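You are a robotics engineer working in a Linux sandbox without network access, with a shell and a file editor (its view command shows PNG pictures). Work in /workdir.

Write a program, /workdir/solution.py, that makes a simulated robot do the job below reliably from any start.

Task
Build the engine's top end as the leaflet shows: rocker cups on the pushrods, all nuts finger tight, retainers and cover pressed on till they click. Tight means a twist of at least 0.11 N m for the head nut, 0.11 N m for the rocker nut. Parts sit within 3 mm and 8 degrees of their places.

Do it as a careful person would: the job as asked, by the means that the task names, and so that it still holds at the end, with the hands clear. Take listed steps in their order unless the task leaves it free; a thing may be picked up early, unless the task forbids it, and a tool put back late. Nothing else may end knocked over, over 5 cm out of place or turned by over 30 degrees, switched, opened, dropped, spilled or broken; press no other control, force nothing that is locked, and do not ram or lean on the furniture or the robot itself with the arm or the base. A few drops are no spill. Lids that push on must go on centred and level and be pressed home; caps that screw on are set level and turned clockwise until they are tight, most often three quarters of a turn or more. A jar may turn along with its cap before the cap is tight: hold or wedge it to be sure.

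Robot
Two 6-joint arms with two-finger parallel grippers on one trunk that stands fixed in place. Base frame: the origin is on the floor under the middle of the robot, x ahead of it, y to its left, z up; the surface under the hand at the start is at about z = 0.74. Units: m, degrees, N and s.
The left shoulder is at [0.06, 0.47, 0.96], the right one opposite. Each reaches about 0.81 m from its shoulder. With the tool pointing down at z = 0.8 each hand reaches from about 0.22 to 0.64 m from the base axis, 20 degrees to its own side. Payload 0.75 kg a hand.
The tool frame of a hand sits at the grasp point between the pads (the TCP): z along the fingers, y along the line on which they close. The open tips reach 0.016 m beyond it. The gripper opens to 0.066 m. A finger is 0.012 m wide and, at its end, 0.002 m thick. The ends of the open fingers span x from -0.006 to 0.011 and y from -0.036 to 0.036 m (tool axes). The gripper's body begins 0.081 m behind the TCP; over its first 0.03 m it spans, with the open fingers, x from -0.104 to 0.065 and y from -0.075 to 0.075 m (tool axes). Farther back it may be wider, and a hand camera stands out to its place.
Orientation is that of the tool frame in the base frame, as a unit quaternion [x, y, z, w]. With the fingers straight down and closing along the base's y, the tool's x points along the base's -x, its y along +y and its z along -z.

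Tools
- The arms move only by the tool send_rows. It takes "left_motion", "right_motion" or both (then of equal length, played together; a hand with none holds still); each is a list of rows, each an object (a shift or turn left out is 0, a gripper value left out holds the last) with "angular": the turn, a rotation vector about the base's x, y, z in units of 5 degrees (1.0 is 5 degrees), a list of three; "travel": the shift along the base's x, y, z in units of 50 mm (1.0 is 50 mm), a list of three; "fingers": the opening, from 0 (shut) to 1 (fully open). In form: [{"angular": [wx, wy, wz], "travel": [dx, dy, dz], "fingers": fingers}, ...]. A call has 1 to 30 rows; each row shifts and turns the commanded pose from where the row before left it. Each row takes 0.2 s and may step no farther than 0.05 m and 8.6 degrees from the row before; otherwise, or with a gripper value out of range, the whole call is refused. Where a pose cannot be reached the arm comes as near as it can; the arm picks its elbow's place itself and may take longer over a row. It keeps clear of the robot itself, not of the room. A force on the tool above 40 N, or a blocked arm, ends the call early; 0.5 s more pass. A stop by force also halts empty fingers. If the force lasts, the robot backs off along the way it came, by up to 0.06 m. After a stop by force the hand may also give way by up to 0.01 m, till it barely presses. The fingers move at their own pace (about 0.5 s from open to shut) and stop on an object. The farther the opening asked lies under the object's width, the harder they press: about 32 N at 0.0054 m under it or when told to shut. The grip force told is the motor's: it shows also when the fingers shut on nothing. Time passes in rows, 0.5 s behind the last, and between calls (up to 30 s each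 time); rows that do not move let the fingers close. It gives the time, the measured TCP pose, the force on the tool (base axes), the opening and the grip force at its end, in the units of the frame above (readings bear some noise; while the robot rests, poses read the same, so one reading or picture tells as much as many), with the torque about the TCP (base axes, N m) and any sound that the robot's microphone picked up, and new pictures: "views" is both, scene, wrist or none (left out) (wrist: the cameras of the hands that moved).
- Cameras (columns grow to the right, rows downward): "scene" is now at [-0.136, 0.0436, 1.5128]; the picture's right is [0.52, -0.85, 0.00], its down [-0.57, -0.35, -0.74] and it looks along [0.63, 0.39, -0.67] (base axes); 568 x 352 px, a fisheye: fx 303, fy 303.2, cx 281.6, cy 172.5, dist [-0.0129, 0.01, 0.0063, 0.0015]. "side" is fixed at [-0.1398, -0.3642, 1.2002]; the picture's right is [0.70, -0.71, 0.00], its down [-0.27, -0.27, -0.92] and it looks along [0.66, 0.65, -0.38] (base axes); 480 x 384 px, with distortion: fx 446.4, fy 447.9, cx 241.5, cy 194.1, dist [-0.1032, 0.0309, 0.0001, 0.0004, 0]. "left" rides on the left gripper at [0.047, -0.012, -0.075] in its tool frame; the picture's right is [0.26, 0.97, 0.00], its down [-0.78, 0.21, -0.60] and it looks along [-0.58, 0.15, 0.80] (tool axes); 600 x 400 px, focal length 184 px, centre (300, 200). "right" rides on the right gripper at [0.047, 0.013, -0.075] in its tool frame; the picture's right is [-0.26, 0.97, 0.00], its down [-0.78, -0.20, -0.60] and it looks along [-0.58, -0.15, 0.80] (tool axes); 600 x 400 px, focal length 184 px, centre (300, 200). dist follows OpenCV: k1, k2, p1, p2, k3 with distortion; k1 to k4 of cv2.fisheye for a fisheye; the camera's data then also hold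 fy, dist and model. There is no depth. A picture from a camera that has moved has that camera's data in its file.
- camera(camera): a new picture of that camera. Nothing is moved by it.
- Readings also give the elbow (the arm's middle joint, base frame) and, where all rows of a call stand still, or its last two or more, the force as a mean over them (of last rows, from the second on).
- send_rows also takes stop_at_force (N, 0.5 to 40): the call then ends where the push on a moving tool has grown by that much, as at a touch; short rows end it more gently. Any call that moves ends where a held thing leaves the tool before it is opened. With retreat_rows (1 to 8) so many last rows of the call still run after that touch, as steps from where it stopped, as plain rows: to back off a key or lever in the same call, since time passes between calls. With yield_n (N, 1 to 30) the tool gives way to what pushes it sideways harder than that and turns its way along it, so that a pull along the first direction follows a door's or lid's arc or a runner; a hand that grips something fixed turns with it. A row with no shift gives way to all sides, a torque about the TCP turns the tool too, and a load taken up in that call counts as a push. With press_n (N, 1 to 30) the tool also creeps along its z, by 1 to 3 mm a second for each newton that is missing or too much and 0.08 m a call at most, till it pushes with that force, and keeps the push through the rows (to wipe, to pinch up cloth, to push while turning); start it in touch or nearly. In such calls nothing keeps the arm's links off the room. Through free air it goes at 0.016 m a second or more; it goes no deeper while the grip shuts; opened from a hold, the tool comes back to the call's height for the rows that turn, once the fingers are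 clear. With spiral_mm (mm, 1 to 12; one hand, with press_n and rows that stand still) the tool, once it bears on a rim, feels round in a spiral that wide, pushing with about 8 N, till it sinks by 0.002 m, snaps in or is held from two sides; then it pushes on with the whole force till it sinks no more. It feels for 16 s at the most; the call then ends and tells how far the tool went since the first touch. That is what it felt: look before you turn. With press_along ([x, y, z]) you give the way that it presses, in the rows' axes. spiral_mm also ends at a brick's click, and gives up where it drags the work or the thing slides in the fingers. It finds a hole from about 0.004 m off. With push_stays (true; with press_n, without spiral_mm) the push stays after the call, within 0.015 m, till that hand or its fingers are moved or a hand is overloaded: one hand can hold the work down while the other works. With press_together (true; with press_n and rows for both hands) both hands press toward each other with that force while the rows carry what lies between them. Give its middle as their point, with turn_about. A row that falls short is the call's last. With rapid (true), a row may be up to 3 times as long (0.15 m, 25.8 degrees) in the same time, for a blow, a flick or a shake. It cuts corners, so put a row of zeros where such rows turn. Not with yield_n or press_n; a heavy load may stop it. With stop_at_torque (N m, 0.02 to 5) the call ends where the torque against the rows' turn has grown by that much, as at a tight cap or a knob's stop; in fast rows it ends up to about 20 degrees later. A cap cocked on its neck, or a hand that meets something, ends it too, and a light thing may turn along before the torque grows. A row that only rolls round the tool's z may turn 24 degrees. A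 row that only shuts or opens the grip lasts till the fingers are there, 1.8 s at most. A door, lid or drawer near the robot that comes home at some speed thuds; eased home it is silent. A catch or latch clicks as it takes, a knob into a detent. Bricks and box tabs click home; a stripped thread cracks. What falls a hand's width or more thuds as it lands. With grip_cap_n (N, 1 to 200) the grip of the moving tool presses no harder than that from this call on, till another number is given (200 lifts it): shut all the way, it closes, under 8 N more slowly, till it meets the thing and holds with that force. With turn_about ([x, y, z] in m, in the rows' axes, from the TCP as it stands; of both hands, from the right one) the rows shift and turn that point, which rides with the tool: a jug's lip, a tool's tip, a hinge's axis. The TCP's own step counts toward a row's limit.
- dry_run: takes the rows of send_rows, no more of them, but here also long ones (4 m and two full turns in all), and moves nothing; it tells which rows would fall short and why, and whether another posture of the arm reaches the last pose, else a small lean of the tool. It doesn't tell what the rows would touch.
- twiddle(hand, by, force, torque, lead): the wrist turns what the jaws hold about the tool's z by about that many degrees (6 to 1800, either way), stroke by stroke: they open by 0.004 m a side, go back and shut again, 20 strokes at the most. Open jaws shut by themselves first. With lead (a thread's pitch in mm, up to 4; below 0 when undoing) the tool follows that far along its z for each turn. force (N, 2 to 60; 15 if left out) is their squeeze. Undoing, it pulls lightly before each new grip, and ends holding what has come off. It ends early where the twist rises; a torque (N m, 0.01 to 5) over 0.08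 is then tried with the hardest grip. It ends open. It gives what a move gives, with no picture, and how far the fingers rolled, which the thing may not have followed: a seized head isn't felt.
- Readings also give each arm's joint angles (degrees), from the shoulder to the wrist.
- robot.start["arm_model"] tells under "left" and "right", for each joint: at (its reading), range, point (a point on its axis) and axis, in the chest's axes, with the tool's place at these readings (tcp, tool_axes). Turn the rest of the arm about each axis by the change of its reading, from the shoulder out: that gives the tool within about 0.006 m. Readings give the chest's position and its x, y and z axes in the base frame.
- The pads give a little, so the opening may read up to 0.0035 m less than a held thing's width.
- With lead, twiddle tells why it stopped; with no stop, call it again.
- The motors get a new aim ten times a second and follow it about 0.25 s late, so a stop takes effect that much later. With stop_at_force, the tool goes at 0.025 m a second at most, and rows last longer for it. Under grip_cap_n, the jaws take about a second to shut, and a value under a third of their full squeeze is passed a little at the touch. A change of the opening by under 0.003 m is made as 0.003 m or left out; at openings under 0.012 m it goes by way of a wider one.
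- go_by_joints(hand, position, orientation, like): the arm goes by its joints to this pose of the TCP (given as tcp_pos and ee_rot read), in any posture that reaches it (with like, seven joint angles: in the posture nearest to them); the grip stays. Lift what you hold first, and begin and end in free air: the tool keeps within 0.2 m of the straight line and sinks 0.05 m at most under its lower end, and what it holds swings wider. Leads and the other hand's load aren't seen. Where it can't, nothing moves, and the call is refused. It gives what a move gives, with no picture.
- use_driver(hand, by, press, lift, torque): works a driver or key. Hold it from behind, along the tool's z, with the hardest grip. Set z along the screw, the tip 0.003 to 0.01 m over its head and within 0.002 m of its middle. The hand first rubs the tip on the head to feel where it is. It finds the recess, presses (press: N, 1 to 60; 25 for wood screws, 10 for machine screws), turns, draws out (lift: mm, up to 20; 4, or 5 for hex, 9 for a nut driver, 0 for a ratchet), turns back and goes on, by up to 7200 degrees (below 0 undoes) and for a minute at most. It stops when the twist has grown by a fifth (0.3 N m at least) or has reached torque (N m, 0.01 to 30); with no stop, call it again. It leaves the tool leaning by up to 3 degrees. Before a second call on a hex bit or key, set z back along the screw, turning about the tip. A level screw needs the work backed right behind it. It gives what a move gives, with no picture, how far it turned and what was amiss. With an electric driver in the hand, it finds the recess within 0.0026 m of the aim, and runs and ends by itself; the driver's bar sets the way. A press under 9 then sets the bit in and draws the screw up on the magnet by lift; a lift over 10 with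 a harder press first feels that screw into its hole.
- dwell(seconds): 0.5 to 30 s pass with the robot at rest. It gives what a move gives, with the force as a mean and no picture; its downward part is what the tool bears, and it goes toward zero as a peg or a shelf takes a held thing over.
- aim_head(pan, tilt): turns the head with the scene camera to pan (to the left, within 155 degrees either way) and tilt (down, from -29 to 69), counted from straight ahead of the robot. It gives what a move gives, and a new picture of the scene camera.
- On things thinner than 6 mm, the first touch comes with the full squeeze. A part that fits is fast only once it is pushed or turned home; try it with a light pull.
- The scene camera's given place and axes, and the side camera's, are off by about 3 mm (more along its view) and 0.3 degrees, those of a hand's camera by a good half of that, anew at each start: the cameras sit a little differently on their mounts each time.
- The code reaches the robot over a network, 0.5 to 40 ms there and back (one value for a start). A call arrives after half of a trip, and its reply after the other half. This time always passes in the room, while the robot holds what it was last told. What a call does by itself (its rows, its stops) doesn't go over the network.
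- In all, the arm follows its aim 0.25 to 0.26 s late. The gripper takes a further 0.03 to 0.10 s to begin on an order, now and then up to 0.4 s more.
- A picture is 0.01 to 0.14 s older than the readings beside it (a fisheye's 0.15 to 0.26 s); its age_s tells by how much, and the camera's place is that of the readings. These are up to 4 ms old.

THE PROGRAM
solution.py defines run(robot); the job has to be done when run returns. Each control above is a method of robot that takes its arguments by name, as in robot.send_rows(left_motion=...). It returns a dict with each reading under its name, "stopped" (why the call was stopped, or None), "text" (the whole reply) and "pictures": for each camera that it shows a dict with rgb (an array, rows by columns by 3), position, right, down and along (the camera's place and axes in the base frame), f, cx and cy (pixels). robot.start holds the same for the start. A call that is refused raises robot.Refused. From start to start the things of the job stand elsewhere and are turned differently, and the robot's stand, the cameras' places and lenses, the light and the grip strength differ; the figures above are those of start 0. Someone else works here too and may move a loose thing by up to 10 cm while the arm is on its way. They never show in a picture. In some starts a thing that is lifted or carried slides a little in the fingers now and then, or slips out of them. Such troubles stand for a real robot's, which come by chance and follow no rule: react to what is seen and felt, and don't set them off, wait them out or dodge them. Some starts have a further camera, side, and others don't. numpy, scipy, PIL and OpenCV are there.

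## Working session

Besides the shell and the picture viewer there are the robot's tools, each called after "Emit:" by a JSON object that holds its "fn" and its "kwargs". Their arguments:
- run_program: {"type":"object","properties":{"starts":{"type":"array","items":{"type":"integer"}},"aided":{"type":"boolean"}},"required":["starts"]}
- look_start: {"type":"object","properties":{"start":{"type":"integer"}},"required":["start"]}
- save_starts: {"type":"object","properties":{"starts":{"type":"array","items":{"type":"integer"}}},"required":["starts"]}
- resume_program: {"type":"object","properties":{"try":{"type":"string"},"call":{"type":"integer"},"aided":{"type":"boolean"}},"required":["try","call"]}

Start 0 reads:
t: 0.0
left_tcp_pos: [0.339, 0.2458, 1.0671]
left_ee_rot: [0.001, 1.0, 0.003, -0.003]
left_ft_force: [0.0, 0.0, -0.6]
left_ft_torque: [0.0, 0.01, 0.0]
left_finger_gap: 0.0659
left_grasp_force: 0.0
left_joint angles: [38.8, 0.0, 0.0, 88.7, 0.0, 91.9, 38.7]
left_elbow: [0.1069, 0.433, 1.2602]
right_tcp_pos: [0.3506, -0.0447, 1.0053]
right_ee_rot: [-0.001, 1.0, -0.006, -0.003]
right_ft_force: [0.4, -0.2, -0.5]
right_ft_torque: [-0.01, -0.03, 0.01]
right_finger_gap: 0.0659
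right_grasp_force: 0.1
right_joint angles: [55.7, 34.7, 0.0, 49.1, 0.0, 97.0, 55.5]
right_elbow: [0.1841, -0.2879, 1.1729]
chest position: [0.0, -0.0001, 0.96]
chest axes: [[1.0, -0.0002, 0.0], [0.0002, 1.0, 0.0], [0.0, 0.0, 1.0]]
head pan, tilt: [31.6, 42.4]
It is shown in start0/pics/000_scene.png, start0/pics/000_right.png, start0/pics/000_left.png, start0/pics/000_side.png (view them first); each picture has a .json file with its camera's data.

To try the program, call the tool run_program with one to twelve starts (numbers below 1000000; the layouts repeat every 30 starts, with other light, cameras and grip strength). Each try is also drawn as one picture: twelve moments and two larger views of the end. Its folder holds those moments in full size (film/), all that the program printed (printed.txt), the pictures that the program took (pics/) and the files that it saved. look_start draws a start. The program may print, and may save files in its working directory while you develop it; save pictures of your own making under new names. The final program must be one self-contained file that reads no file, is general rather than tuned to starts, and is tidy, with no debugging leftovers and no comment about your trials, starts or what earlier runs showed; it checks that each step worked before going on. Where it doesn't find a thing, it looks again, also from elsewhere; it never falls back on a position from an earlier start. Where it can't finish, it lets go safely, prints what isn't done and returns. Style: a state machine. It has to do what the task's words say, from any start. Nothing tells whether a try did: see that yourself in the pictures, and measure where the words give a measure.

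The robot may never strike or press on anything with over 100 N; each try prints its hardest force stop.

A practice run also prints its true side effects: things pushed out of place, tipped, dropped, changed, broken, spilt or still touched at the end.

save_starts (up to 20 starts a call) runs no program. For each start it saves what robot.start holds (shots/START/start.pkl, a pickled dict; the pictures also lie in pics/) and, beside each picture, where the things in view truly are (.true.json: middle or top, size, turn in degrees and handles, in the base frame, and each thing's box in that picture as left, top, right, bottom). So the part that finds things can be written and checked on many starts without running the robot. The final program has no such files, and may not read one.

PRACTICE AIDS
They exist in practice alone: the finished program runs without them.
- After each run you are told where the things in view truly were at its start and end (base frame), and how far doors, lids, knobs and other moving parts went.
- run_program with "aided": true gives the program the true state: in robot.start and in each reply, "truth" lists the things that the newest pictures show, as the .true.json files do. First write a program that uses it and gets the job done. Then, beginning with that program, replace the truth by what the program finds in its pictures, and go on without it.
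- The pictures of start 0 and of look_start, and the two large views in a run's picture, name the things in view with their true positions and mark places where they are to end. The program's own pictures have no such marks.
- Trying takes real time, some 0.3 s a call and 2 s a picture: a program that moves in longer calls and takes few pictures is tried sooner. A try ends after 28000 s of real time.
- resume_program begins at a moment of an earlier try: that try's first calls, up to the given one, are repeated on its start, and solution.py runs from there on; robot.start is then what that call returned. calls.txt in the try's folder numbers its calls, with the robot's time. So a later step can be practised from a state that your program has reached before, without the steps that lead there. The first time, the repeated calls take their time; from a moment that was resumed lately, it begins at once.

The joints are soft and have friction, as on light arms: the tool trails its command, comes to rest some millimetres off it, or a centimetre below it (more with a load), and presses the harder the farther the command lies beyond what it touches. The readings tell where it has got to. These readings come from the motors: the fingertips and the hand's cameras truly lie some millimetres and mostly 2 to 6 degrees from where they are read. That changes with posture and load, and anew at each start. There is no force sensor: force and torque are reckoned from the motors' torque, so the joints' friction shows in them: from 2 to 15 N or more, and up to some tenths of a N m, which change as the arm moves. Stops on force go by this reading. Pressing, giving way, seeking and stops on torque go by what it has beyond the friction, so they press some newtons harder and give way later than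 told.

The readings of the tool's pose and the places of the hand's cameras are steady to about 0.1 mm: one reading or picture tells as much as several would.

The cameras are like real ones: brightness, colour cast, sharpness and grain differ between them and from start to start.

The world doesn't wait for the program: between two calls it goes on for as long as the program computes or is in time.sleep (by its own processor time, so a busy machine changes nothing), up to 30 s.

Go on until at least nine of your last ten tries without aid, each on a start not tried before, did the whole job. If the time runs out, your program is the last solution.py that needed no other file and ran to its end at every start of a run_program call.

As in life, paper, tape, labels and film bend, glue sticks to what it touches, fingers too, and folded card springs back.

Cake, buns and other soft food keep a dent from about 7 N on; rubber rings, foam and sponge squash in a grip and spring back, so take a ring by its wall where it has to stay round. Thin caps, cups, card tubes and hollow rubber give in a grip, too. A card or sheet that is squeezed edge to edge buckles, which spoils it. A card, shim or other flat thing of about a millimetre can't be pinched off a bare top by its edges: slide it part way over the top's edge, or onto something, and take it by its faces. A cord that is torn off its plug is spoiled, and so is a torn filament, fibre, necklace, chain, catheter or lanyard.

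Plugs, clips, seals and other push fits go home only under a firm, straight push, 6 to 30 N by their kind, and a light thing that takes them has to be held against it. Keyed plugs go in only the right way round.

```bash
cd /workdir && ls -laR . | head -60 && for f in start0/pics/*.json; do echo $f; cat $f; echo; done; nproc; free -g; python3 -c "import numpy, scipy, cv2, PIL, sys; print(sys.version, numpy.__version__, scipy.__version__, cv2.__version__)"; pip list 2>/dev/null
```

```text
.:
total 16
drwxr-xr-x  4 agent agent 4096 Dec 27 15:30 .
drwxr-xr-x 22 root  root  4096 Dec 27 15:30 ..
drwxr-xr-x  2 agent agent 4096 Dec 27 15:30 pics
drwxr-xr-x  3 agent agent 4096 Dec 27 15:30 start0

./pics:
total 8
drwxr-xr-x 2 agent agent 4096 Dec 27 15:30 .
drwxr-xr-x 4 agent agent 4096 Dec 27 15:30 ..

./start0:
total 12
drwxr-xr-x 3 agent agent 4096 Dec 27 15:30 .
drwxr-xr-x 4 agent agent 4096 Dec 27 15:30 ..
drwxr-xr-x 2 agent agent 4096 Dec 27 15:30 pics

./start0/pics:
total 1376
drwxr-xr-x 2 agent agent   4096 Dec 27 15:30 .
drwxr-xr-x 3 agent agent   4096 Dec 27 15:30 ..
-rw-r--r-- 1 agent agent    197 Jan  1  1970 000_left.json
-rw-r--r-- 1 agent agent 354111 Jan  1  1970 000_left.png
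-rw-r--r-- 1 agent agent    200 Jan  1  1970 000_right.json
-rw-r--r-- 1 agent agent 337655 Jan  1  1970 000_right.png
-rw-r--r-- 1 agent agent    271 Jan  1  1970 000_scene.json
-rw-r--r-- 1 agent agent 344956 Jan  1  1970 000_scene.png
-rw-r--r-- 1 agent agent    275 Jan  1  1970 000_side.json
-rw-r--r-- 1 agent agent 337550 Jan  1  1970 000_side.png
start0/pics/000_left.json
{"position": [0.2928, 0.2332, 1.1429], "right": [-0.2545, 0.9671, 0.0074], "down": [0.7792, 0.2006, 0.5938], "along": [0.5727, 0.1569, -0.8046], "f": 184.4, "cx": 300.0, "cy": 200.0, "age_s": 0.05}
start0/pics/000_right.json
{"position": [0.3037, -0.0314, 1.0813], "right": [0.254, 0.9671, -0.0133], "down": [0.7795, -0.1965, 0.5947], "along": [0.5726, -0.1614, -0.8038], "f": 184.4, "cx": 300.0, "cy": 200.0, "age_s": 0.031}
start0/pics/000_scene.json
{"position": [-0.136, 0.0436, 1.5128], "right": [0.5236, -0.852, 0.0], "down": [-0.5745, -0.3531, -0.7384], "along": [0.6291, 0.3866, -0.6743], "f": 303.0, "cx": 281.6, "cy": 172.5, "fy": 303.2, "dist": [-0.0129, 0.01, 0.0063, 0.0015], "model": "fisheye", "age_s": 0.218}
start0/pics/000_side.json
{"position": [-0.1398, -0.3642, 1.2002], "right": [0.7032, -0.711, 0.0], "down": [-0.2734, -0.2704, -0.9231], "along": [0.6563, 0.6491, -0.3846], "f": 446.4, "cx": 241.5, "cy": 194.1, "fy": 447.9, "dist": [-0.1032, 0.0309, 0.0001, 0.0004, 0], "model": "radial", "age_s": 0.1}
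2
               total        used        free      shared  buff/cache   available
Mem:               3           0           3           0           0           3
Swap:              0           0           0
3.13.15 (main, Aug  5 2026, 12:25:43) [GCC 15.3.0] 2.3.5 1.16.1 4.12.0
```

View /workdir/start0/pics/000_scene.png

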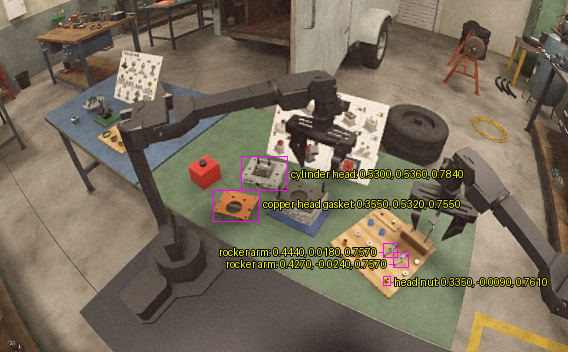

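View /workdir/start0/pics/000_right.png

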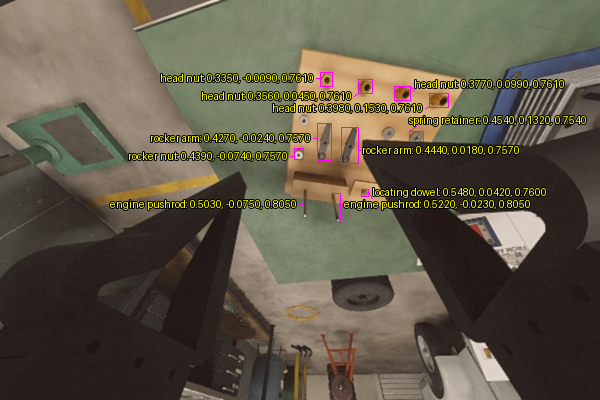

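View /workdir/start0/pics/000_left.png

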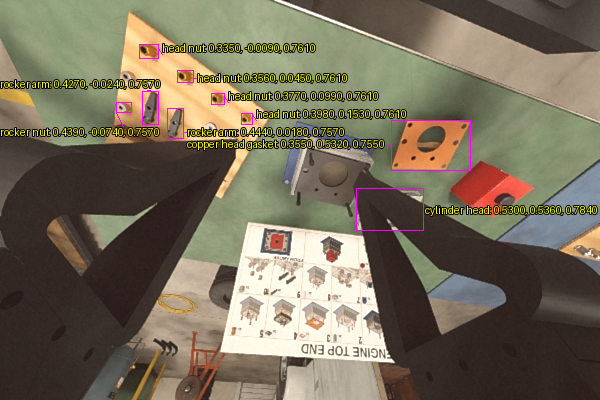

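View /workdir/start0/pics/000_side.png

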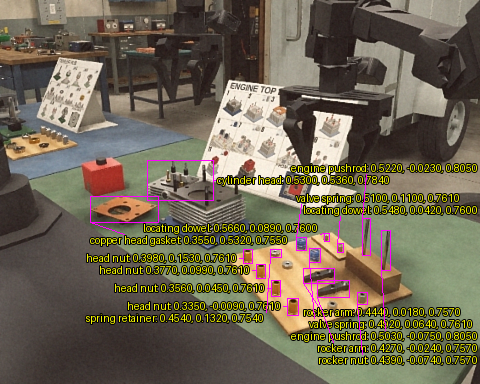

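Emit:
{"fn": "save_starts", "kwargs": {"starts": [0,1,2,3,4,5,6,7,8,9,10,11,12,13,14,15,16,17,18,19]}}

```text
shots/0: start.pkl, pics/000_scene.true.json, pics/000_right.true.json, pics/000_left.true.json, pics/000_side.true.json
shots/1: start.pkl, pics/000_scene.true.json, pics/000_right.true.json, pics/000_left.true.json, pics/000_side.true.json
shots/2: start.pkl, pics/000_scene.true.json, pics/000_right.true.json, pics/000_left.true.json, pics/000_side.true.json
shots/3: start.pkl, pics/000_scene.true.json, pics/000_right.true.json, pics/000_left.true.json, pics/000_side.true.json
shots/4: start.pkl, pics/000_scene.true.json, pics/000_right.true.json, pics/000_left.true.json, pics/000_side.true.json
shots/5: start.pkl, pics/000_scene.true.json, pics/000_right.true.json, pics/000_left.true.json, pics/000_side.true.json
shots/6: start.pkl, pics/000_scene.true.json, pics/000_right.true.json, pics/000_left.true.json, pics/000_side.true.json
shots/7: start.pkl, pics/000_scene.true.json, pics/000_right.true.json, pics/000_left.true.json, pics/000_side.true.json
shots/8: start.pkl, pics/000_scene.true.json, pics/000_right.true.json, pics/000_left.true.json, pics/000_side.true.json
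shots/9: start.pkl, pics/000_scene.true.json, pics/000_right.true.json, pics/000_left.true.json, pics/000_side.true.json
shots/10: start.pkl, pics/000_scene.true.json, pics/000_right.true.json, pics/000_left.true.json, pics/000_side.true.json
shots/11: start.pkl, pics/000_scene.true.json, pics/000_right.true.json, pics/000_left.true.json, pics/000_side.true.json
shots/12: start.pkl, pics/000_scene.true.json, pics/000_right.true.json, pics/000_left.true.json, pics/000_side.true.json
shots/13: start.pkl, pics/000_scene.true.json, pics/000_right.true.json, pics/000_left.true.json, pics/000_side.true.json
shots/14: start.pkl, pics/000_scene.true.json, pics/000_right.true.json, pics/000_left.true.json, pics/000_side.true.json
shots/15: start.pkl, pics/000_scene.true.json, pics/000_right.true.json, pics/000_left.true.json, pics/000_side.true.json
shots/16: start.pkl, pics/000_scene.true.json, pics/000_right.true.json, pics/000_left.true.json, pics/000_side.true.json
shots/17: start.pkl, pics/000_scene.true.json, pics/000_right.true.json, pics/000_left.true.json, pics/000_side.true.json
shots/18: start.pkl, pics/000_scene.true.json, pics/000_right.true.json, pics/000_left.true.json, pics/000_side.true.json
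shots/19: start.pkl, pics/000_scene.true.json, pics/000_right.true.json, pics/000_left.true.json, pics/000_side.true.json
```

Emit:
{"fn": "look_start", "kwargs": {"start": 1}}

```text
t: 0.0
left_tcp_pos: [0.3566, 0.2842, 1.0749]
left_ee_rot: [0.001, 1.0, 0.003, -0.004]
left_ft_force: [-0.6, -0.8, -1.0]
left_ft_torque: [-0.01, -0.03, -0.03]
left_finger_gap: 0.066
left_grasp_force: 0.1
left_joint angles: [32.1, -1.4, 0.0, 88.8, 0.0, 93.2, 31.9]
left_elbow: [0.1039, 0.442, 1.2611]
right_tcp_pos: [0.2871, -0.0409, 1.0403]
right_ee_rot: [-0.001, 1.0, -0.006, -0.004]
right_ft_force: [0.4, -0.2, 0.1]
right_ft_torque: [0.04, 0.0, 0.02]
right_finger_gap: 0.066
right_grasp_force: 0.0
right_joint angles: [62.1, 27.5, 0.0, 54.5, 0.0, 98.8, 62.0]
right_elbow: [0.1501, -0.3009, 1.1979]
chest position: [0.0001, -0.0, 0.9599]
chest axes: [[1.0, 0.0, 0.0], [0.0, 1.0, 0.0], [0.0, 0.0, 1.0]]
head pan, tilt: [3.9, 41.6]
pictures: runs/002_start1/pics/000_scene.png, runs/002_start1/pics/000_right.png, runs/002_start1/pics/000_left.png, runs/002_start1/pics/000_side.png
```

```bash
cd /workdir && ls -R shots/0 runs; python3 -c "
import pickle,pprint
d=pickle.load(open('shots/0/start.pkl','rb'))
for k,v in d.items():
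    if k=='pictures':
        for c,p in v.items(): print(c,{a:(b if a!='rgb' else b.shape) for a,b in p.items()})
    else: print(k,repr(v))
"; for f in shots/0/pics/*.true.json; do echo $f; cat $f; echo; done
```

```text
runs:
002_start1

runs/002_start1:
pics

runs/002_start1/pics:
000_left.json
000_left.png
000_right.json
000_right.png
000_scene.json
000_scene.png
000_side.json
000_side.png

shots/0:
pics
start.pkl

shots/0/pics:
000_left.json
000_left.png
000_left.true.json
000_right.json
000_right.png
000_right.true.json
000_scene.json
000_scene.png
000_scene.true.json
000_side.json
000_side.png
000_side.true.json
stopped None
text 't: 0.0\nleft_tcp_pos: [0.339, 0.2458, 1.0671]\nleft_ee_rot: [0.001, 1.0, 0.003, -0.003]\nleft_ft_force: [0.0, 0.0, -0.6]\nleft_ft_torque: [0.0, 0.01, 0.0]\nleft_finger_gap: 0.0659\nleft_grasp_force: 0.0\nleft_joint angles: [38.8, 0.0, 0.0, 88.7, 0.0, 91.9, 38.7]\nleft_elbow: [0.1069, 0.433, 1.2602]\nright_tcp_pos: [0.3506, -0.0447, 1.0053]\nright_ee_rot: [-0.001, 1.0, -0.006, -0.003]\nright_ft_force: [0.4, -0.2, -0.5]\nright_ft_torque: [-0.01, -0.03, 0.01]\nright_finger_gap: 0.0659\nright_grasp_force: 0.1\nright_joint angles: [55.7, 34.7, 0.0, 49.1, 0.0, 97.0, 55.5]\nright_elbow: [0.1841, -0.2879, 1.1729]\nchest position: [0.0, -0.0001, 0.96]\nchest axes: [[1.0, -0.0002, 0.0], [0.0002, 1.0, 0.0], [0.0, 0.0, 1.0]]\nhead pan, tilt: [31.6, 42.4]'
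t 0.0
left_tcp_pos [0.339, 0.2458, 1.0671]
left_ee_rot [0.001, 1.0, 0.003, -0.003]
left_ft_force [0.0, 0.0, -0.6]
left_ft_torque [0.0, 0.01, 0.0]
left_finger_gap 0.0659
left_grasp_force 0.0
left_joint angles [38.8, 0.0, 0.0, 88.7, 0.0, 91.9, 38.7]
left_elbow [0.1069, 0.433, 1.2602]
right_tcp_pos [0.3506, -0.0447, 1.0053]
right_ee_rot [-0.001, 1.0, -0.006, -0.003]
right_ft_force [0.4, -0.2, -0.5]
right_ft_torque [-0.01, -0.03, 0.01]
right_finger_gap 0.0659
right_grasp_force 0.1
right_joint angles [55.7, 34.7, 0.0, 49.1, 0.0, 97.0, 55.5]
right_elbow [0.1841, -0.2879, 1.1729]
chest position [0.0, -0.0001, 0.96]
chest axes [[1.0, -0.0002, 0.0], [0.0002, 1.0, 0.0], [0.0, 0.0, 1.0]]
head pan, tilt [31.6, 42.4]
scene {'position': array([-0.136 ,  0.0436,  1.5128]), 'right': array([ 0.5236, -0.852 ,  0.    ]), 'down': array([-0.5745, -0.3531, -0.7384]), 'along': array([ 0.6291,  0.3866, -0.6743]), 'f': 303.0, 'cx': 281.6, 'cy': 172.5, 'fy': 303.2, 'dist': array([-0.0129,  0.01  ,  0.0063,  0.0015]), 'model': 'fisheye', 'age_s': 0.218, 'rgb': (352, 568, 3)}
right {'position': array([ 0.3037, -0.0314,  1.0813]), 'right': array([ 0.254 ,  0.9671, -0.0133]), 'down': array([ 0.7795, -0.1965,  0.5947]), 'along': array([ 0.5726, -0.1614, -0.8038]), 'f': 184.4, 'cx': 300.0, 'cy': 200.0, 'age_s': 0.031, 'rgb': (400, 600, 3)}
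left {'position': array([0.2928, 0.2332, 1.1429]), 'right': array([-0.2545,  0.9671,  0.0074]), 'down': array([0.7792, 0.2006, 0.5938]), 'along': array([ 0.5727,  0.1569, -0.8046]), 'f': 184.4, 'cx': 300.0, 'cy': 200.0, 'age_s': 0.05, 'rgb': (400, 600, 3)}
side {'position': array([-0.1398, -0.3642,  1.2002]), 'right': array([ 0.7032, -0.711 ,  0.    ]), 'down': array([-0.2734, -0.2704, -0.9231]), 'along': array([ 0.6563,  0.6491, -0.3846]), 'f': 446.4, 'cx': 241.5, 'cy': 194.1, 'fy': 447.9, 'dist': array([-1.032e-01,  3.090e-02,  1.000e-04,  4.000e-04,  0.000e+00]), 'model': 'radial', 'age_s': 0.1, 'rgb': (384, 480, 3)}
arm_model {'left': {'at': [38.83, 0.03, 0.0, 88.66, -0.02, 91.85, 38.73], 'range': [[-175.0, 175.0], [-104.0, 70.0], [0.0, 0.0], [2.0, 178.0], [-175.0, 175.0], [-105.0, 126.0], [-175.0, 175.0]], 'point': [[0.06, 0.47, -0.048], [0.06, 0.47, 0.0], [0.06, 0.47, 0.0], [0.1065, 0.4326, 0.3], [0.2623, 0.3072, 0.3045], [0.3402, 0.2445, 0.3068], [0.3394, 0.2452, 0.2021]], 'axis': [[0.0, 0.0, -1.0], [0.627, 0.779, 0.0], [0.0, 0.0, 0.0], [0.627, 0.779, 0.0], [-0.7788, 0.6268, -0.0229], [0.627, 0.779, 0.0003], [0.0071, -0.0061, 1.0]], 'slides': [False, False, False, False, False, False, False], 'tcp': [0.3388, 0.2457, 0.1071], 'tool_axes': [[-1.0, 0.001, 0.0063], [0.001, 1.0, 0.0061], [-0.0063, 0.0061, -1.0]]}, 'right': {'at': [55.67, 34.73, 0.0, 49.1, -0.05, 97.02, 55.46], 'range': [[-175.0, 175.0], [-104.0, 70.0], [0.0, 0.0], [2.0, 178.0], [-175.0, 175.0], [-105.0, 126.0], [-175.0, 175.0]], 'point': [[0.06, -0.47, -0.0481], [0.06, -0.47, 0.0], [0.06, -0.47, 0.0], [0.184, -0.2885, 0.2126], [0.2961, -0.1243, 0.2342], [0.3522, -0.0422, 0.2449], [0.3514, -0.0435, 0.1402]], 'axis': [[0.0, 0.0, 1.0], [-0.8258, 0.564, 0.0], [0.0, 0.0, 0.0], [-0.8258, 0.564, 0.0], [0.5607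, 0.821, 0.1075], [-0.8257, 0.564, -0.0008], [-0.0077, -0.0127, -0.9999]], 'slides': [False, False, False, False, False, False, False], 'tcp': [0.3507, -0.0447, 0.0452], 'tool_axes': [[-1.0, -0.0027, 0.0069], [-0.0028, 0.9999, -0.0127], [-0.0069, -0.0127, -0.9999]]}}
shots/0/pics/000_left.true.json
{"time_s": 0.0, "things": [{"name": "locating dowel", "centre": [0.566, 0.089, 0.76], "size": [0.01, 0.01, 0.02], "yaw": -111.0, "tilt": 0, "foot_top_z": [0.75, 0.77]}, {"name": "locating dowel", "centre": [0.548, 0.042, 0.76], "size": [0.01, 0.01, 0.02], "yaw": -111.0, "tilt": 0, "foot_top_z": [0.75, 0.77]}, {"name": "copper head gasket", "centre": [0.355, 0.532, 0.755], "size": [0.124, 0.104, 0.002], "yaw": -76.0, "tilt": 0, "foot_top_z": [0.754, 0.756], "box": [391, 120, 470, 170]}, {"name": "cylinder head", "centre": [0.53, 0.536, 0.784], "size": [0.138, 0.124, 0.089], "yaw": -76.0, "tilt": 0, "foot_top_z": [0.74, 0.829], "box": [356, 188, 423, 230]}, {"name": "valve spring", "centre": [0.51, 0.11, 0.761], "size": [0.02, 0.019, 0.022], "yaw": -111.0, "tilt": 0, "foot_top_z": [0.75, 0.772]}, {"name": "engine pushrod", "centre": [0.522, -0.023, 0.805], "size": [0.006, 0.006, 0.109], "yaw": -111.0, "tilt": 0, "foot_top_z": [0.75, 0.859]}, {"name": "rocker arm", "centre": [0.444, 0.018, 0.757], "size": [0.016, 0.064, 0.015], "yaw": -111.0, "tilt": 0, "foot_top_z": [0.75, 0.765], "box": [167, 108, 183, 138]}, {"name": "valve spring", "centre": [0.492, 0.064, 0.761], "size": [0.02, 0.019, 0.022], "yaw": -111.0, "tilt": 0, "foot_top_z": [0.75, 0.772]}, {"name": "engine pushrod", "centre": [0.503, -0.075, 0.805], "size": [0.006, 0.006, 0.109], "yaw": -111.0, "tilt": 0, "foot_top_z": [0.75, 0.859]}, {"name": "rocker arm", "centre": [0.427, -0.024, 0.757], "size": [0.016, 0.064, 0.015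], "yaw": -111.0, "tilt": 0, "foot_top_z": [0.75, 0.765], "box": [142, 91, 158, 124]}, {"name": "head nut", "centre": [0.398, 0.153, 0.761], "size": [0.017, 0.017, 0.022], "yaw": -111.0, "tilt": 0, "foot_top_z": [0.75, 0.772], "box": [241, 113, 252, 124]}, {"name": "head nut", "centre": [0.377, 0.099, 0.761], "size": [0.017, 0.017, 0.022], "yaw": -111.0, "tilt": 0, "foot_top_z": [0.75, 0.772], "box": [211, 93, 224, 104]}, {"name": "head nut", "centre": [0.356, 0.045, 0.761], "size": [0.017, 0.017, 0.022], "yaw": -111.0, "tilt": 0, "foot_top_z": [0.75, 0.772], "box": [177, 70, 193, 82]}, {"name": "head nut", "centre": [0.335, -0.009, 0.761], "size": [0.017, 0.017, 0.022], "yaw": -111.0, "tilt": 0, "foot_top_z": [0.75, 0.772], "box": [139, 44, 158, 58]}, {"name": "spring retainer", "centre": [0.454, 0.132, 0.754], "size": [0.02, 0.019, 0.008], "yaw": -111.0, "tilt": 0, "foot_top_z": [0.75, 0.758]}, {"name": "rocker nut", "centre": [0.439, -0.074, 0.757], "size": [0.016, 0.014, 0.014], "yaw": -111.0, "tilt": 0, "foot_top_z": [0.75, 0.764], "box": [116, 102, 131, 112]}]}
shots/0/pics/000_right.true.json
{"time_s": 0.0, "things": [{"name": "locating dowel", "centre": [0.566, 0.089, 0.76], "size": [0.01, 0.01, 0.02], "yaw": -111.0, "tilt": 0, "foot_top_z": [0.75, 0.77]}, {"name": "locating dowel", "centre": [0.548, 0.042, 0.76], "size": [0.01, 0.01, 0.02], "yaw": -111.0, "tilt": 0, "foot_top_z": [0.75, 0.77], "box": [361, 189, 368, 196]}, {"name": "copper head gasket", "centre": [0.355, 0.532, 0.755], "size": [0.124, 0.104, 0.002], "yaw": -76.0, "tilt": 0, "foot_top_z": [0.754, 0.756]}, {"name": "cylinder head", "centre": [0.53, 0.536, 0.784], "size": [0.138, 0.124, 0.089], "yaw": -76.0, "tilt": 0, "foot_top_z": [0.74, 0.829]}, {"name": "valve spring", "centre": [0.51, 0.11, 0.761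], "size": [0.02, 0.019, 0.022], "yaw": -111.0, "tilt": 0, "foot_top_z": [0.75, 0.772]}, {"name": "engine pushrod", "centre": [0.522, -0.023, 0.805], "size": [0.006, 0.006, 0.109], "yaw": -111.0, "tilt": 0, "foot_top_z": [0.75, 0.859], "box": [331, 193, 340, 221]}, {"name": "rocker arm", "centre": [0.444, 0.018, 0.757], "size": [0.016, 0.064, 0.015], "yaw": -111.0, "tilt": 0, "foot_top_z": [0.75, 0.765], "box": [341, 127, 358, 163]}, {"name": "valve spring", "centre": [0.492, 0.064, 0.761], "size": [0.02, 0.019, 0.022], "yaw": -111.0, "tilt": 0, "foot_top_z": [0.75, 0.772]}, {"name": "engine pushrod", "centre": [0.503, -0.075, 0.805], "size": [0.006, 0.006, 0.109], "yaw": -111.0, "tilt": 0, "foot_top_z": [0.75, 0.859], "box": [303, 189, 307, 217]}, {"name": "rocker arm", "centre": [0.427, -0.024, 0.757], "size": [0.016, 0.064, 0.015], "yaw": -111.0, "tilt": 0, "foot_top_z": [0.75, 0.765], "box": [317, 123, 331, 160]}, {"name": "head nut", "centre": [0.398, 0.153, 0.761], "size": [0.017, 0.017, 0.022], "yaw": -111.0, "tilt": 0, "foot_top_z": [0.75, 0.772], "box": [429, 93, 448, 107]}, {"name": "head nut", "centre": [0.377, 0.099, 0.761], "size": [0.017, 0.017, 0.022], "yaw": -111.0, "tilt": 0, "foot_top_z": [0.75, 0.772], "box": [394, 86, 410, 100]}, {"name": "head nut", "centre": [0.356, 0.045, 0.761], "size": [0.017, 0.017, 0.022], "yaw": -111.0, "tilt": 0, "foot_top_z": [0.75, 0.772], "box": [358, 79, 372, 93]}, {"name": "head nut", "centre": [0.335, -0.009, 0.761], "size": [0.017, 0.017, 0.022], "yaw": -111.0, "tilt": 0, "foot_top_z": [0.75, 0.772], "box": [320, 72, 332, 86]}, {"name": "spring retainer", "centre": [0.454, 0.132, 0.754], "size": [0.02, 0.019, 0.008], "yaw": -111.0, "tilt": 0, "foot_top_z": [0.75, 0.758], "box": [409, 131, 423, 141]}, {"name": "rocker nut",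 "centre": [0.439, -0.074, 0.757], "size": [0.016, 0.014, 0.014], "yaw": -111.0, "tilt": 0, "foot_top_z": [0.75, 0.764], "box": [294, 148, 303, 159]}]}
shots/0/pics/000_scene.true.json
{"time_s": 0.0, "things": [{"name": "locating dowel", "centre": [0.566, 0.089, 0.76], "size": [0.01, 0.01, 0.02], "yaw": -111.0, "tilt": 0, "foot_top_z": [0.75, 0.77]}, {"name": "locating dowel", "centre": [0.548, 0.042, 0.76], "size": [0.01, 0.01, 0.02], "yaw": -111.0, "tilt": 0, "foot_top_z": [0.75, 0.77]}, {"name": "copper head gasket", "centre": [0.355, 0.532, 0.755], "size": [0.124, 0.104, 0.002], "yaw": -76.0, "tilt": 0, "foot_top_z": [0.754, 0.756], "box": [213, 190, 259, 221]}, {"name": "cylinder head", "centre": [0.53, 0.536, 0.784], "size": [0.138, 0.124, 0.089], "yaw": -76.0, "tilt": 0, "foot_top_z": [0.74, 0.829], "box": [241, 156, 287, 190]}, {"name": "valve spring", "centre": [0.51, 0.11, 0.761], "size": [0.02, 0.019, 0.022], "yaw": -111.0, "tilt": 0, "foot_top_z": [0.75, 0.772]}, {"name": "engine pushrod", "centre": [0.522, -0.023, 0.805], "size": [0.006, 0.006, 0.109], "yaw": -111.0, "tilt": 0, "foot_top_z": [0.75, 0.859]}, {"name": "rocker arm", "centre": [0.444, 0.018, 0.757], "size": [0.016, 0.064, 0.015], "yaw": -111.0, "tilt": 0, "foot_top_z": [0.75, 0.765], "box": [383, 243, 397, 257]}, {"name": "valve spring", "centre": [0.492, 0.064, 0.761], "size": [0.02, 0.019, 0.022], "yaw": -111.0, "tilt": 0, "foot_top_z": [0.75, 0.772]}, {"name": "engine pushrod", "centre": [0.503, -0.075, 0.805], "size": [0.006, 0.006, 0.109], "yaw": -111.0, "tilt": 0, "foot_top_z": [0.75, 0.859]}, {"name": "rocker arm", "centre": [0.427, -0.024, 0.757], "size": [0.016, 0.064, 0.015], "yaw": -111.0, "tilt": 0, "foot_top_z": [0.75, 0.765], "box": [393, 252, 408, 267]}, {"name": "head nut", "centre":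 [0.398, 0.153, 0.761], "size": [0.017, 0.017, 0.022], "yaw": -111.0, "tilt": 0, "foot_top_z": [0.75, 0.772]}, {"name": "head nut", "centre": [0.377, 0.099, 0.761], "size": [0.017, 0.017, 0.022], "yaw": -111.0, "tilt": 0, "foot_top_z": [0.75, 0.772]}, {"name": "head nut", "centre": [0.356, 0.045, 0.761], "size": [0.017, 0.017, 0.022], "yaw": -111.0, "tilt": 0, "foot_top_z": [0.75, 0.772]}, {"name": "head nut", "centre": [0.335, -0.009, 0.761], "size": [0.017, 0.017, 0.022], "yaw": -111.0, "tilt": 0, "foot_top_z": [0.75, 0.772], "box": [383, 276, 390, 285]}, {"name": "spring retainer", "centre": [0.454, 0.132, 0.754], "size": [0.02, 0.019, 0.008], "yaw": -111.0, "tilt": 0, "foot_top_z": [0.75, 0.758]}, {"name": "rocker nut", "centre": [0.439, -0.074, 0.757], "size": [0.016, 0.014, 0.014], "yaw": -111.0, "tilt": 0, "foot_top_z": [0.75, 0.764]}]}
shots/0/pics/000_side.true.json
{"time_s": 0.0, "things": [{"name": "locating dowel", "centre": [0.566, 0.089, 0.76], "size": [0.01, 0.01, 0.02], "yaw": -111.0, "tilt": 0, "foot_top_z": [0.75, 0.77], "box": [324, 233, 329, 241]}, {"name": "locating dowel", "centre": [0.548, 0.042, 0.76], "size": [0.01, 0.01, 0.02], "yaw": -111.0, "tilt": 0, "foot_top_z": [0.75, 0.77], "box": [337, 243, 343, 252]}, {"name": "copper head gasket", "centre": [0.355, 0.532, 0.755], "size": [0.124, 0.104, 0.002], "yaw": -76.0, "tilt": 0, "foot_top_z": [0.754, 0.756], "box": [90, 196, 158, 222]}, {"name": "cylinder head", "centre": [0.53, 0.536, 0.784], "size": [0.138, 0.124, 0.089], "yaw": -76.0, "tilt": 0, "foot_top_z": [0.74, 0.829], "box": [147, 160, 213, 200]}, {"name": "valve spring", "centre": [0.51, 0.11, 0.761], "size": [0.02, 0.019, 0.022], "yaw": -111.0, "tilt": 0, "foot_top_z": [0.75, 0.772], "box": [296, 237, 306, 250]}, {"name": "engine pushrod",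 "centre": [0.522, -0.023, 0.805], "size": [0.006, 0.006, 0.109], "yaw": -111.0, "tilt": 0, "foot_top_z": [0.75, 0.859], "box": [362, 218, 370, 255]}, {"name": "rocker arm", "centre": [0.444, 0.018, 0.757], "size": [0.016, 0.064, 0.015], "yaw": -111.0, "tilt": 0, "foot_top_z": [0.75, 0.765], "box": [303, 268, 334, 283]}, {"name": "valve spring", "centre": [0.492, 0.064, 0.761], "size": [0.02, 0.019, 0.022], "yaw": -111.0, "tilt": 0, "foot_top_z": [0.75, 0.772], "box": [309, 248, 320, 262]}, {"name": "engine pushrod", "centre": [0.503, -0.075, 0.805], "size": [0.006, 0.006, 0.109], "yaw": -111.0, "tilt": 0, "foot_top_z": [0.75, 0.859], "box": [381, 230, 390, 270]}, {"name": "rocker arm", "centre": [0.427, -0.024, 0.757], "size": [0.016, 0.064, 0.015], "yaw": -111.0, "tilt": 0, "foot_top_z": [0.75, 0.765], "box": [317, 280, 349, 297]}, {"name": "head nut", "centre": [0.398, 0.153, 0.761], "size": [0.017, 0.017, 0.022], "yaw": -111.0, "tilt": 0, "foot_top_z": [0.75, 0.772], "box": [243, 249, 252, 263]}, {"name": "head nut", "centre": [0.377, 0.099, 0.761], "size": [0.017, 0.017, 0.022], "yaw": -111.0, "tilt": 0, "foot_top_z": [0.75, 0.772], "box": [256, 264, 265, 278]}, {"name": "head nut", "centre": [0.356, 0.045, 0.761], "size": [0.017, 0.017, 0.022], "yaw": -111.0, "tilt": 0, "foot_top_z": [0.75, 0.772], "box": [271, 280, 280, 296]}, {"name": "head nut", "centre": [0.335, -0.009, 0.761], "size": [0.017, 0.017, 0.022], "yaw": -111.0, "tilt": 0, "foot_top_z": [0.75, 0.772], "box": [287, 298, 298, 315]}, {"name": "spring retainer", "centre": [0.454, 0.132, 0.754], "size": [0.02, 0.019, 0.008], "yaw": -111.0, "tilt": 0, "foot_top_z": [0.75, 0.758], "box": [270, 249, 281, 257]}, {"name": "rocker nut", "centre": [0.439, -0.074, 0.757], "size": [0.016, 0.014, 0.014], "yaw": -111.0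, "tilt": 0, "foot_top_z": [0.75, 0.764], "box": [357, 292, 367, 304]}]}
```

View /workdir/runs/002_start1/pics/000_scene.png

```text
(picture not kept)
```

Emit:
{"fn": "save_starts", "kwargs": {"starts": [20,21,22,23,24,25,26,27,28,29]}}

```text
shots/20: start.pkl, pics/000_scene.true.json, pics/000_right.true.json, pics/000_left.true.json, pics/000_side.true.json
shots/21: start.pkl, pics/000_scene.true.json, pics/000_right.true.json, pics/000_left.true.json, pics/000_side.true.json
shots/22: start.pkl, pics/000_scene.true.json, pics/000_right.true.json, pics/000_left.true.json, pics/000_side.true.json
shots/23: start.pkl, pics/000_scene.true.json, pics/000_right.true.json, pics/000_left.true.json, pics/000_side.true.json
shots/24: start.pkl, pics/000_scene.true.json, pics/000_right.true.json, pics/000_left.true.json, pics/000_side.true.json
shots/25: start.pkl, pics/000_scene.true.json, pics/000_right.true.json, pics/000_left.true.json, pics/000_side.true.json
shots/26: start.pkl, pics/000_scene.true.json, pics/000_right.true.json, pics/000_left.true.json, pics/000_side.true.json
shots/27: start.pkl, pics/000_scene.true.json, pics/000_right.true.json, pics/000_left.true.json, pics/000_side.true.json
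shots/28: start.pkl, pics/000_scene.true.json, pics/000_right.true.json, pics/000_left.true.json, pics/000_side.true.json
shots/29: start.pkl, pics/000_scene.true.json, pics/000_right.true.json, pics/000_left.true.json, pics/000_side.true.json
```

```bash
cd /workdir && mkdir -p dev tmp && cat > dev/mont.py <<'E'
import sys,cv2,numpy as np
def mont(files,cols,out,scale=1.0,labels=None):
    ims=[cv2.imread(f) if isinstance(f,str) else f for f in files]
    h=max(i.shape[0] for i in ims);w=max(i.shape[1] for i in ims)
    rows=(len(ims)+cols-1)//cols
    M=np.zeros((rows*h,cols*w,3),np.uint8)
    for k,i in enumerate(ims):
        M[k//cols*h:k//cols*h+i.shape[0],k%cols*w:k%cols*w+i.shape[1]]=i
        if labels: cv2.putText(M,str(labels[k]),(k%cols*w+4,k//cols*h+16),0,0.55,(0,255,255),1)
    if scale!=1: M=cv2.resize(M,None,fx=scale,fy=scale,interpolation=cv2.INTER_CUBIC if scale>1 else cv2.INTER_AREA)
    cv2.imwrite(out,M)
if __name__=='__main__':
    mont(sys.argv[4:],int(sys.argv[2]),sys.argv[1],float(sys.argv[3]),[f.split('/')[-1] for f in sys.argv[4:]])
E
python3 - <<'E'
import sys;sys.path.insert(0,'dev')
from mont import mont
import json,pickle
mont([f'shots/{i}/pics/000_scene.png' for i in range(12)],3,'tmp/m.png',1,list(range(12)))
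for i in range(20):
    t=json.load(open(f'shots/{i}/pics/000_scene.true.json'))['things']
    d=pickle.load(open(f'shots/{i}/start.pkl','rb'))
    s=''
    seen=set()
    for x in t:
        if x['name'] not in seen:
            seen.add(x['name'])
            if x['name'] in('locating dowel','copper head gasket','cylinder head','head nut') or 'cover' in x['name'] or 'block' in x['name']: s+=f" {x['name'][:8]} {x['centre']} {x['yaw']}"
    print(i,len(t),list(d['pictures']),s)
E
```

```text
0 16 ['scene', 'right', 'left', 'side']  locating [0.566, 0.089, 0.76] -111.0 copper h [0.355, 0.532, 0.755] -76.0 cylinder [0.53, 0.536, 0.784] -76.0 head nut [0.398, 0.153, 0.761] -111.0
1 16 ['scene', 'right', 'left', 'side']  copper h [0.357, 0.589, 0.755] -86.0 cylinder [0.526, 0.541, 0.784] -101.0 head nut [0.414, 0.146, 0.761] -116.0
2 16 ['scene', 'right', 'left', 'side']  locating [0.512, 0.155, 0.76] -108.0 copper h [0.33, 0.576, 0.755] -113.0 cylinder [0.505, 0.534, 0.784] -65.0 head nut [0.341, 0.211, 0.761] -108.0
3 16 ['scene', 'right', 'left', 'side']  locating [0.547, 0.152, 0.76] -83.0 copper h [0.433, 0.564, 0.755] -105.0 cylinder [0.593, 0.566, 0.784] -87.0 head nut [0.368, 0.131, 0.761] -83.0
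4 16 ['scene', 'right', 'left', 'side']  locating [0.513, 0.194, 0.76] -93.0 copper h [0.322, 0.485, 0.755] -121.0 cylinder [0.529, 0.512, 0.784] -83.0 head nut [0.333, 0.204, 0.761] -93.0
5 16 ['scene', 'right', 'left', 'side']  locating [0.536, 0.134, 0.76] -110.0 copper h [0.295, 0.498, 0.755] -93.0 cylinder [0.499, 0.54, 0.784] -83.0 head nut [0.366, 0.194, 0.761] -110.0
6 16 ['scene', 'right', 'left', 'side']  locating [0.557, 0.115, 0.76] -110.0 copper h [0.325, 0.543, 0.755] -105.0 cylinder [0.494, 0.54, 0.784] -111.0 head nut [0.388, 0.175, 0.761] -110.0
7 16 ['scene', 'right', 'left', 'side']  locating [0.533, 0.158, 0.76] -99.0 copper h [0.311, 0.476, 0.755] -107.0 cylinder [0.518, 0.572, 0.784] -63.0 head nut [0.355, 0.185, 0.761] -99.0
8 16 ['scene', 'right', 'left', 'side']  locating [0.486, 0.192, 0.76] -79.0 copper h [0.299, 0.494, 0.755] -81.0 cylinder [0.51, 0.552, 0.784] -122.0 head nut [0.309, 0.158, 0.761] -79.0
9 16 ['scene', 'right', 'left', 'side']  locating [0.501, 0.185, 0.76] -94.0 copper h [0.337, 0.532, 0.755] -55.0 cylinder [0.524, 0.567, 0.784] -90.0 head nut [0.321, 0.198, 0.761] -94.0
10 16 ['scene', 'right', 'left', 'side']  locating [0.576, 0.115, 0.76] -99.0 copper h [0.326, 0.508, 0.755] -66.0 cylinder [0.514, 0.572, 0.784] -114.0 head nut [0.398, 0.143, 0.761] -99.0
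11 16 ['scene', 'right', 'left', 'side']  locating [0.573, 0.09, 0.76] -106.0 copper h [0.355, 0.565, 0.755] -94.0 cylinder [0.526, 0.578, 0.784] -75.0 head nut [0.4, 0.139, 0.761] -106.0
12 16 ['scene', 'right', 'left', 'side']  locating [0.493, 0.163, 0.76] -97.0 copper h [0.242, 0.54, 0.755] -92.0 cylinder [0.431, 0.635, 0.784] -98.0 head nut [0.314, 0.184, 0.761] -97.0
13 16 ['scene', 'right', 'left', 'side']  locating [0.483, 0.206, 0.76] -88.0 copper h [0.326, 0.496, 0.755] -74.0 cylinder [0.527, 0.561, 0.784] -75.0 head nut [0.303, 0.199, 0.761] -88.0
14 16 ['scene', 'right', 'left', 'side']  locating [0.518, 0.158, 0.76] -89.0 copper h [0.383, 0.55, 0.755] -68.0 cylinder [0.555, 0.559, 0.784] -97.0 head nut [0.338, 0.156, 0.761] -89.0
15 16 ['scene', 'right', 'left', 'side']  locating [0.531, 0.151, 0.76] -86.0 copper h [0.313, 0.544, 0.755] -74.0 cylinder [0.538, 0.57, 0.784] -88.0 head nut [0.351, 0.139, 0.761] -86.0
16 16 ['scene', 'right', 'left', 'side']  locating [0.559, 0.13, 0.76] -104.0 copper h [0.305, 0.578, 0.755] -102.0 cylinder [0.511, 0.569, 0.784] -99.0 head nut [0.384, 0.175, 0.761] -104.0
17 16 ['scene', 'right', 'left', 'side']  locating [0.535, 0.171, 0.76] -102.0 copper h [0.309, 0.468, 0.755] -93.0 cylinder [0.496, 0.524, 0.784] -117.0 head nut [0.359, 0.208, 0.761] -102.0
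18 16 ['scene', 'right', 'left', 'side']  locating [0.514, 0.177, 0.76] -94.0 copper h [0.354, 0.516, 0.755] -96.0 cylinder [0.522, 0.561, 0.784] -83.0 head nut [0.335, 0.188, 0.761] -94.0
19 16 ['scene', 'right', 'left', 'side']  locating [0.519, 0.13, 0.76] -113.0 copper h [0.307, 0.561, 0.755] -104.0 cylinder [0.496, 0.571, 0.784] -72.0 head nut [0.354, 0.202, 0.761] -113.0
```

View /workdir/tmp/m.png

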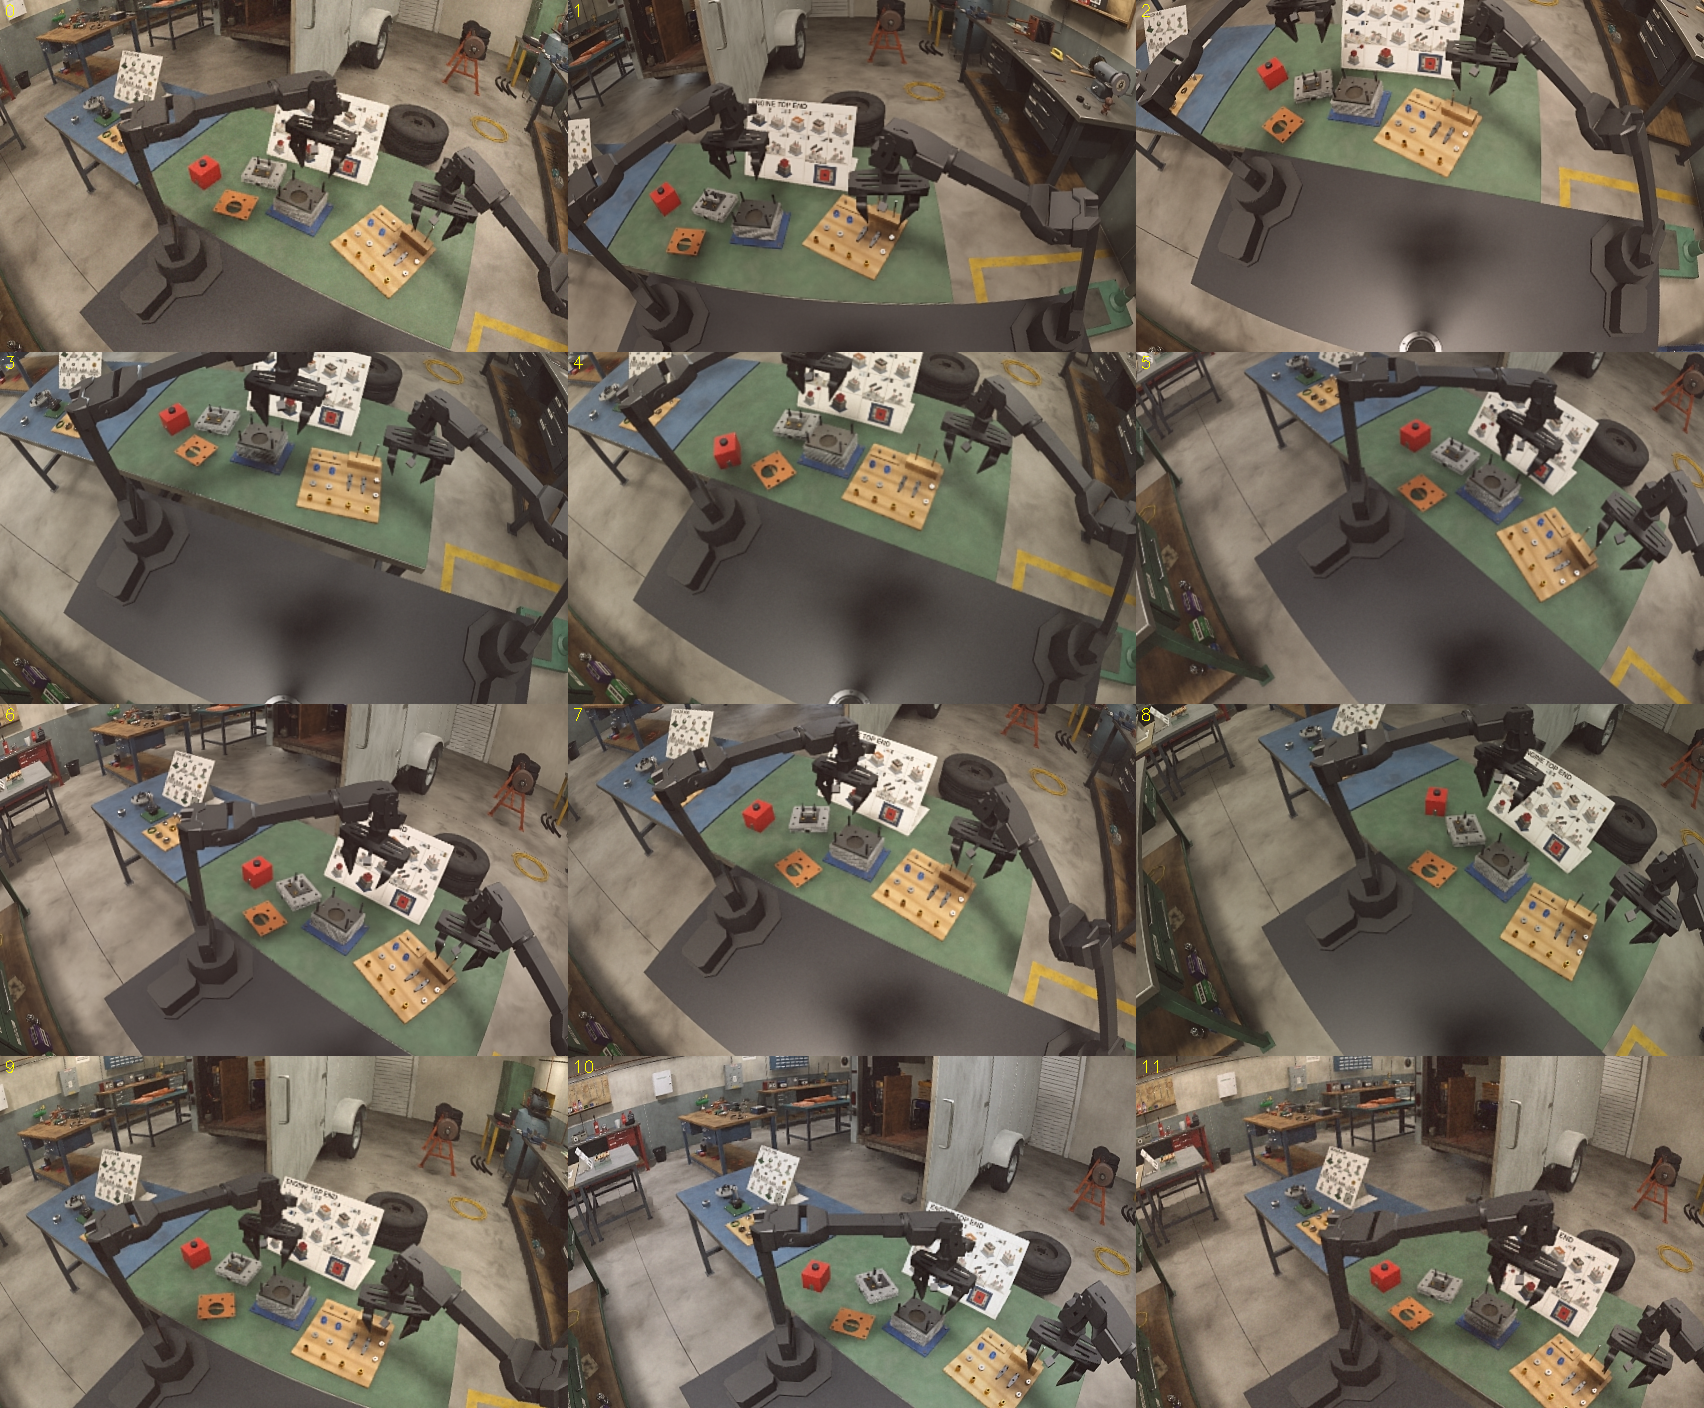

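```bash
cd /workdir && cat > tmp/geo.py <<'E'
import pickle,numpy as np,cv2
d=pickle.load(open('shots/0/start.pkl','rb'))
def ray(p,u,v):
    K=np.array([[p['f'],0,p['cx']],[0,p.get('fy',p['f']),p['cy']],[0,0,1]])
    pt=np.array([[[u,v]]],float)
    if p.get('model')=='fisheye': q=cv2.fisheye.undistortPoints(pt,K,p['dist'])[0,0]
    elif 'dist' in p: q=cv2.undistortPoints(pt,K,p['dist'])[0,0]
    else: q=[(u-p['cx'])/p['f'],(v-p['cy'])/p['f']]
    r=p['right']*q[0]+p['down']*q[1]+p['along'];return r/np.linalg.norm(r)
def onz(p,u,v,z):
    r=ray(p,u,v);return p['position']+r*(z-p['position'][2])/r[2]
L=d['pictures']['left'];S=d['pictures']['scene'];D=d['pictures']['side']
print(onz(L,247,223,0.74),onz(L,355,228,0.74),onz(S,368,184,0.74))
def tri(a,b):
    A=np.zeros((3,3));B=np.zeros(3)
    for p,u,v in(a,b):
        r=ray(p,u,v);M=np.eye(3)-np.outer(r,r);A+=M;B+=M@p['position']
    return np.linalg.solve(A,B)
print(tri((L,222,353),(S,388,105)))
print('block',onz(L,330,173,0.82),onz(S,301,197,0.82),'cover',onz(S,204,163,0.82),onz(L,505,200,.82))
E
python3 tmp/geo.py
cat > solution.py <<'E'
import numpy as np, os, sys, time
from scipy.spatial.transform import Rotation as Rot
DOWN=Rot.from_quat([0,1,0,0])
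def run(robot):
    print(os.getcwd(), os.listdir('.'), os.path.exists('/workdir/dev'), [a for a in dir(robot) if not a.startswith('_')])
    st=robot.start
    cmd={h:[np.array(st[h+'_tcp_pos']),Rot.from_quat(st[h+'_ee_rot'])] for h in('left','right')}
    def go(h,p,R,views='wrist',f=None):
        p=np.array(p,float)
        dp=p-cmd[h][0]; dr=(R*cmd[h][1].inv()).as_rotvec()*180/np.pi
        n=int(max(np.linalg.norm(dp)/0.03,np.linalg.norm(dr)/7,1))+1
        rows=[{'travel':list(dp/n/0.05),'angular':list(dr/n/5)} for _ in range(n)]
        if f is not None: rows[0]['fingers']=f
        t=time.time()
        r=robot.send_rows(**{h+'_motion':rows},views=views)
        cmd[h]=[p,R]
        print('GO',p,'real',time.time()-t);print(r['text']); print(list(r.keys()))
        return r
    for y in (0.42,0.33,0.24):
        for x,z in ((0.60,1.03),(0.575,0.96)):
            go('left',[x,y,z],Rot.from_euler('y',-20,degrees=True)*DOWN)
    go('left',[0.45,0.33,1.0],DOWN)
    go('left',[0.46,0.33,0.89],DOWN)
    go('left',[0.5,0.54,0.92],DOWN)
    go('left',[0.53,0.54,0.87],DOWN)
    go('left',[0.36,0.53,0.87],DOWN)
    go('left',[0.36,0.53,0.80],DOWN)
    go('left',[0.40,0.70,0.92],DOWN)
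    go('right',[0.35,-0.3,1.0],DOWN,views='none')
    go('left',[0.42,0.05,0.92],DOWN)
    go('left',[0.42,0.08,0.82],DOWN,views='both')
E
```

```text
[0.70140471 0.18038538 0.74      ] [0.64076043 0.5023617  0.74      ] [0.69972629 0.17842351 0.74      ]
[0.82460687 0.19708239 1.01516547]
block [0.44410755 0.33651213 0.82      ] [0.4454211  0.32971809 0.82      ] cover [0.40733873 0.70517418 0.82      ] [0.41029059 0.73274607 0.82      ]
```

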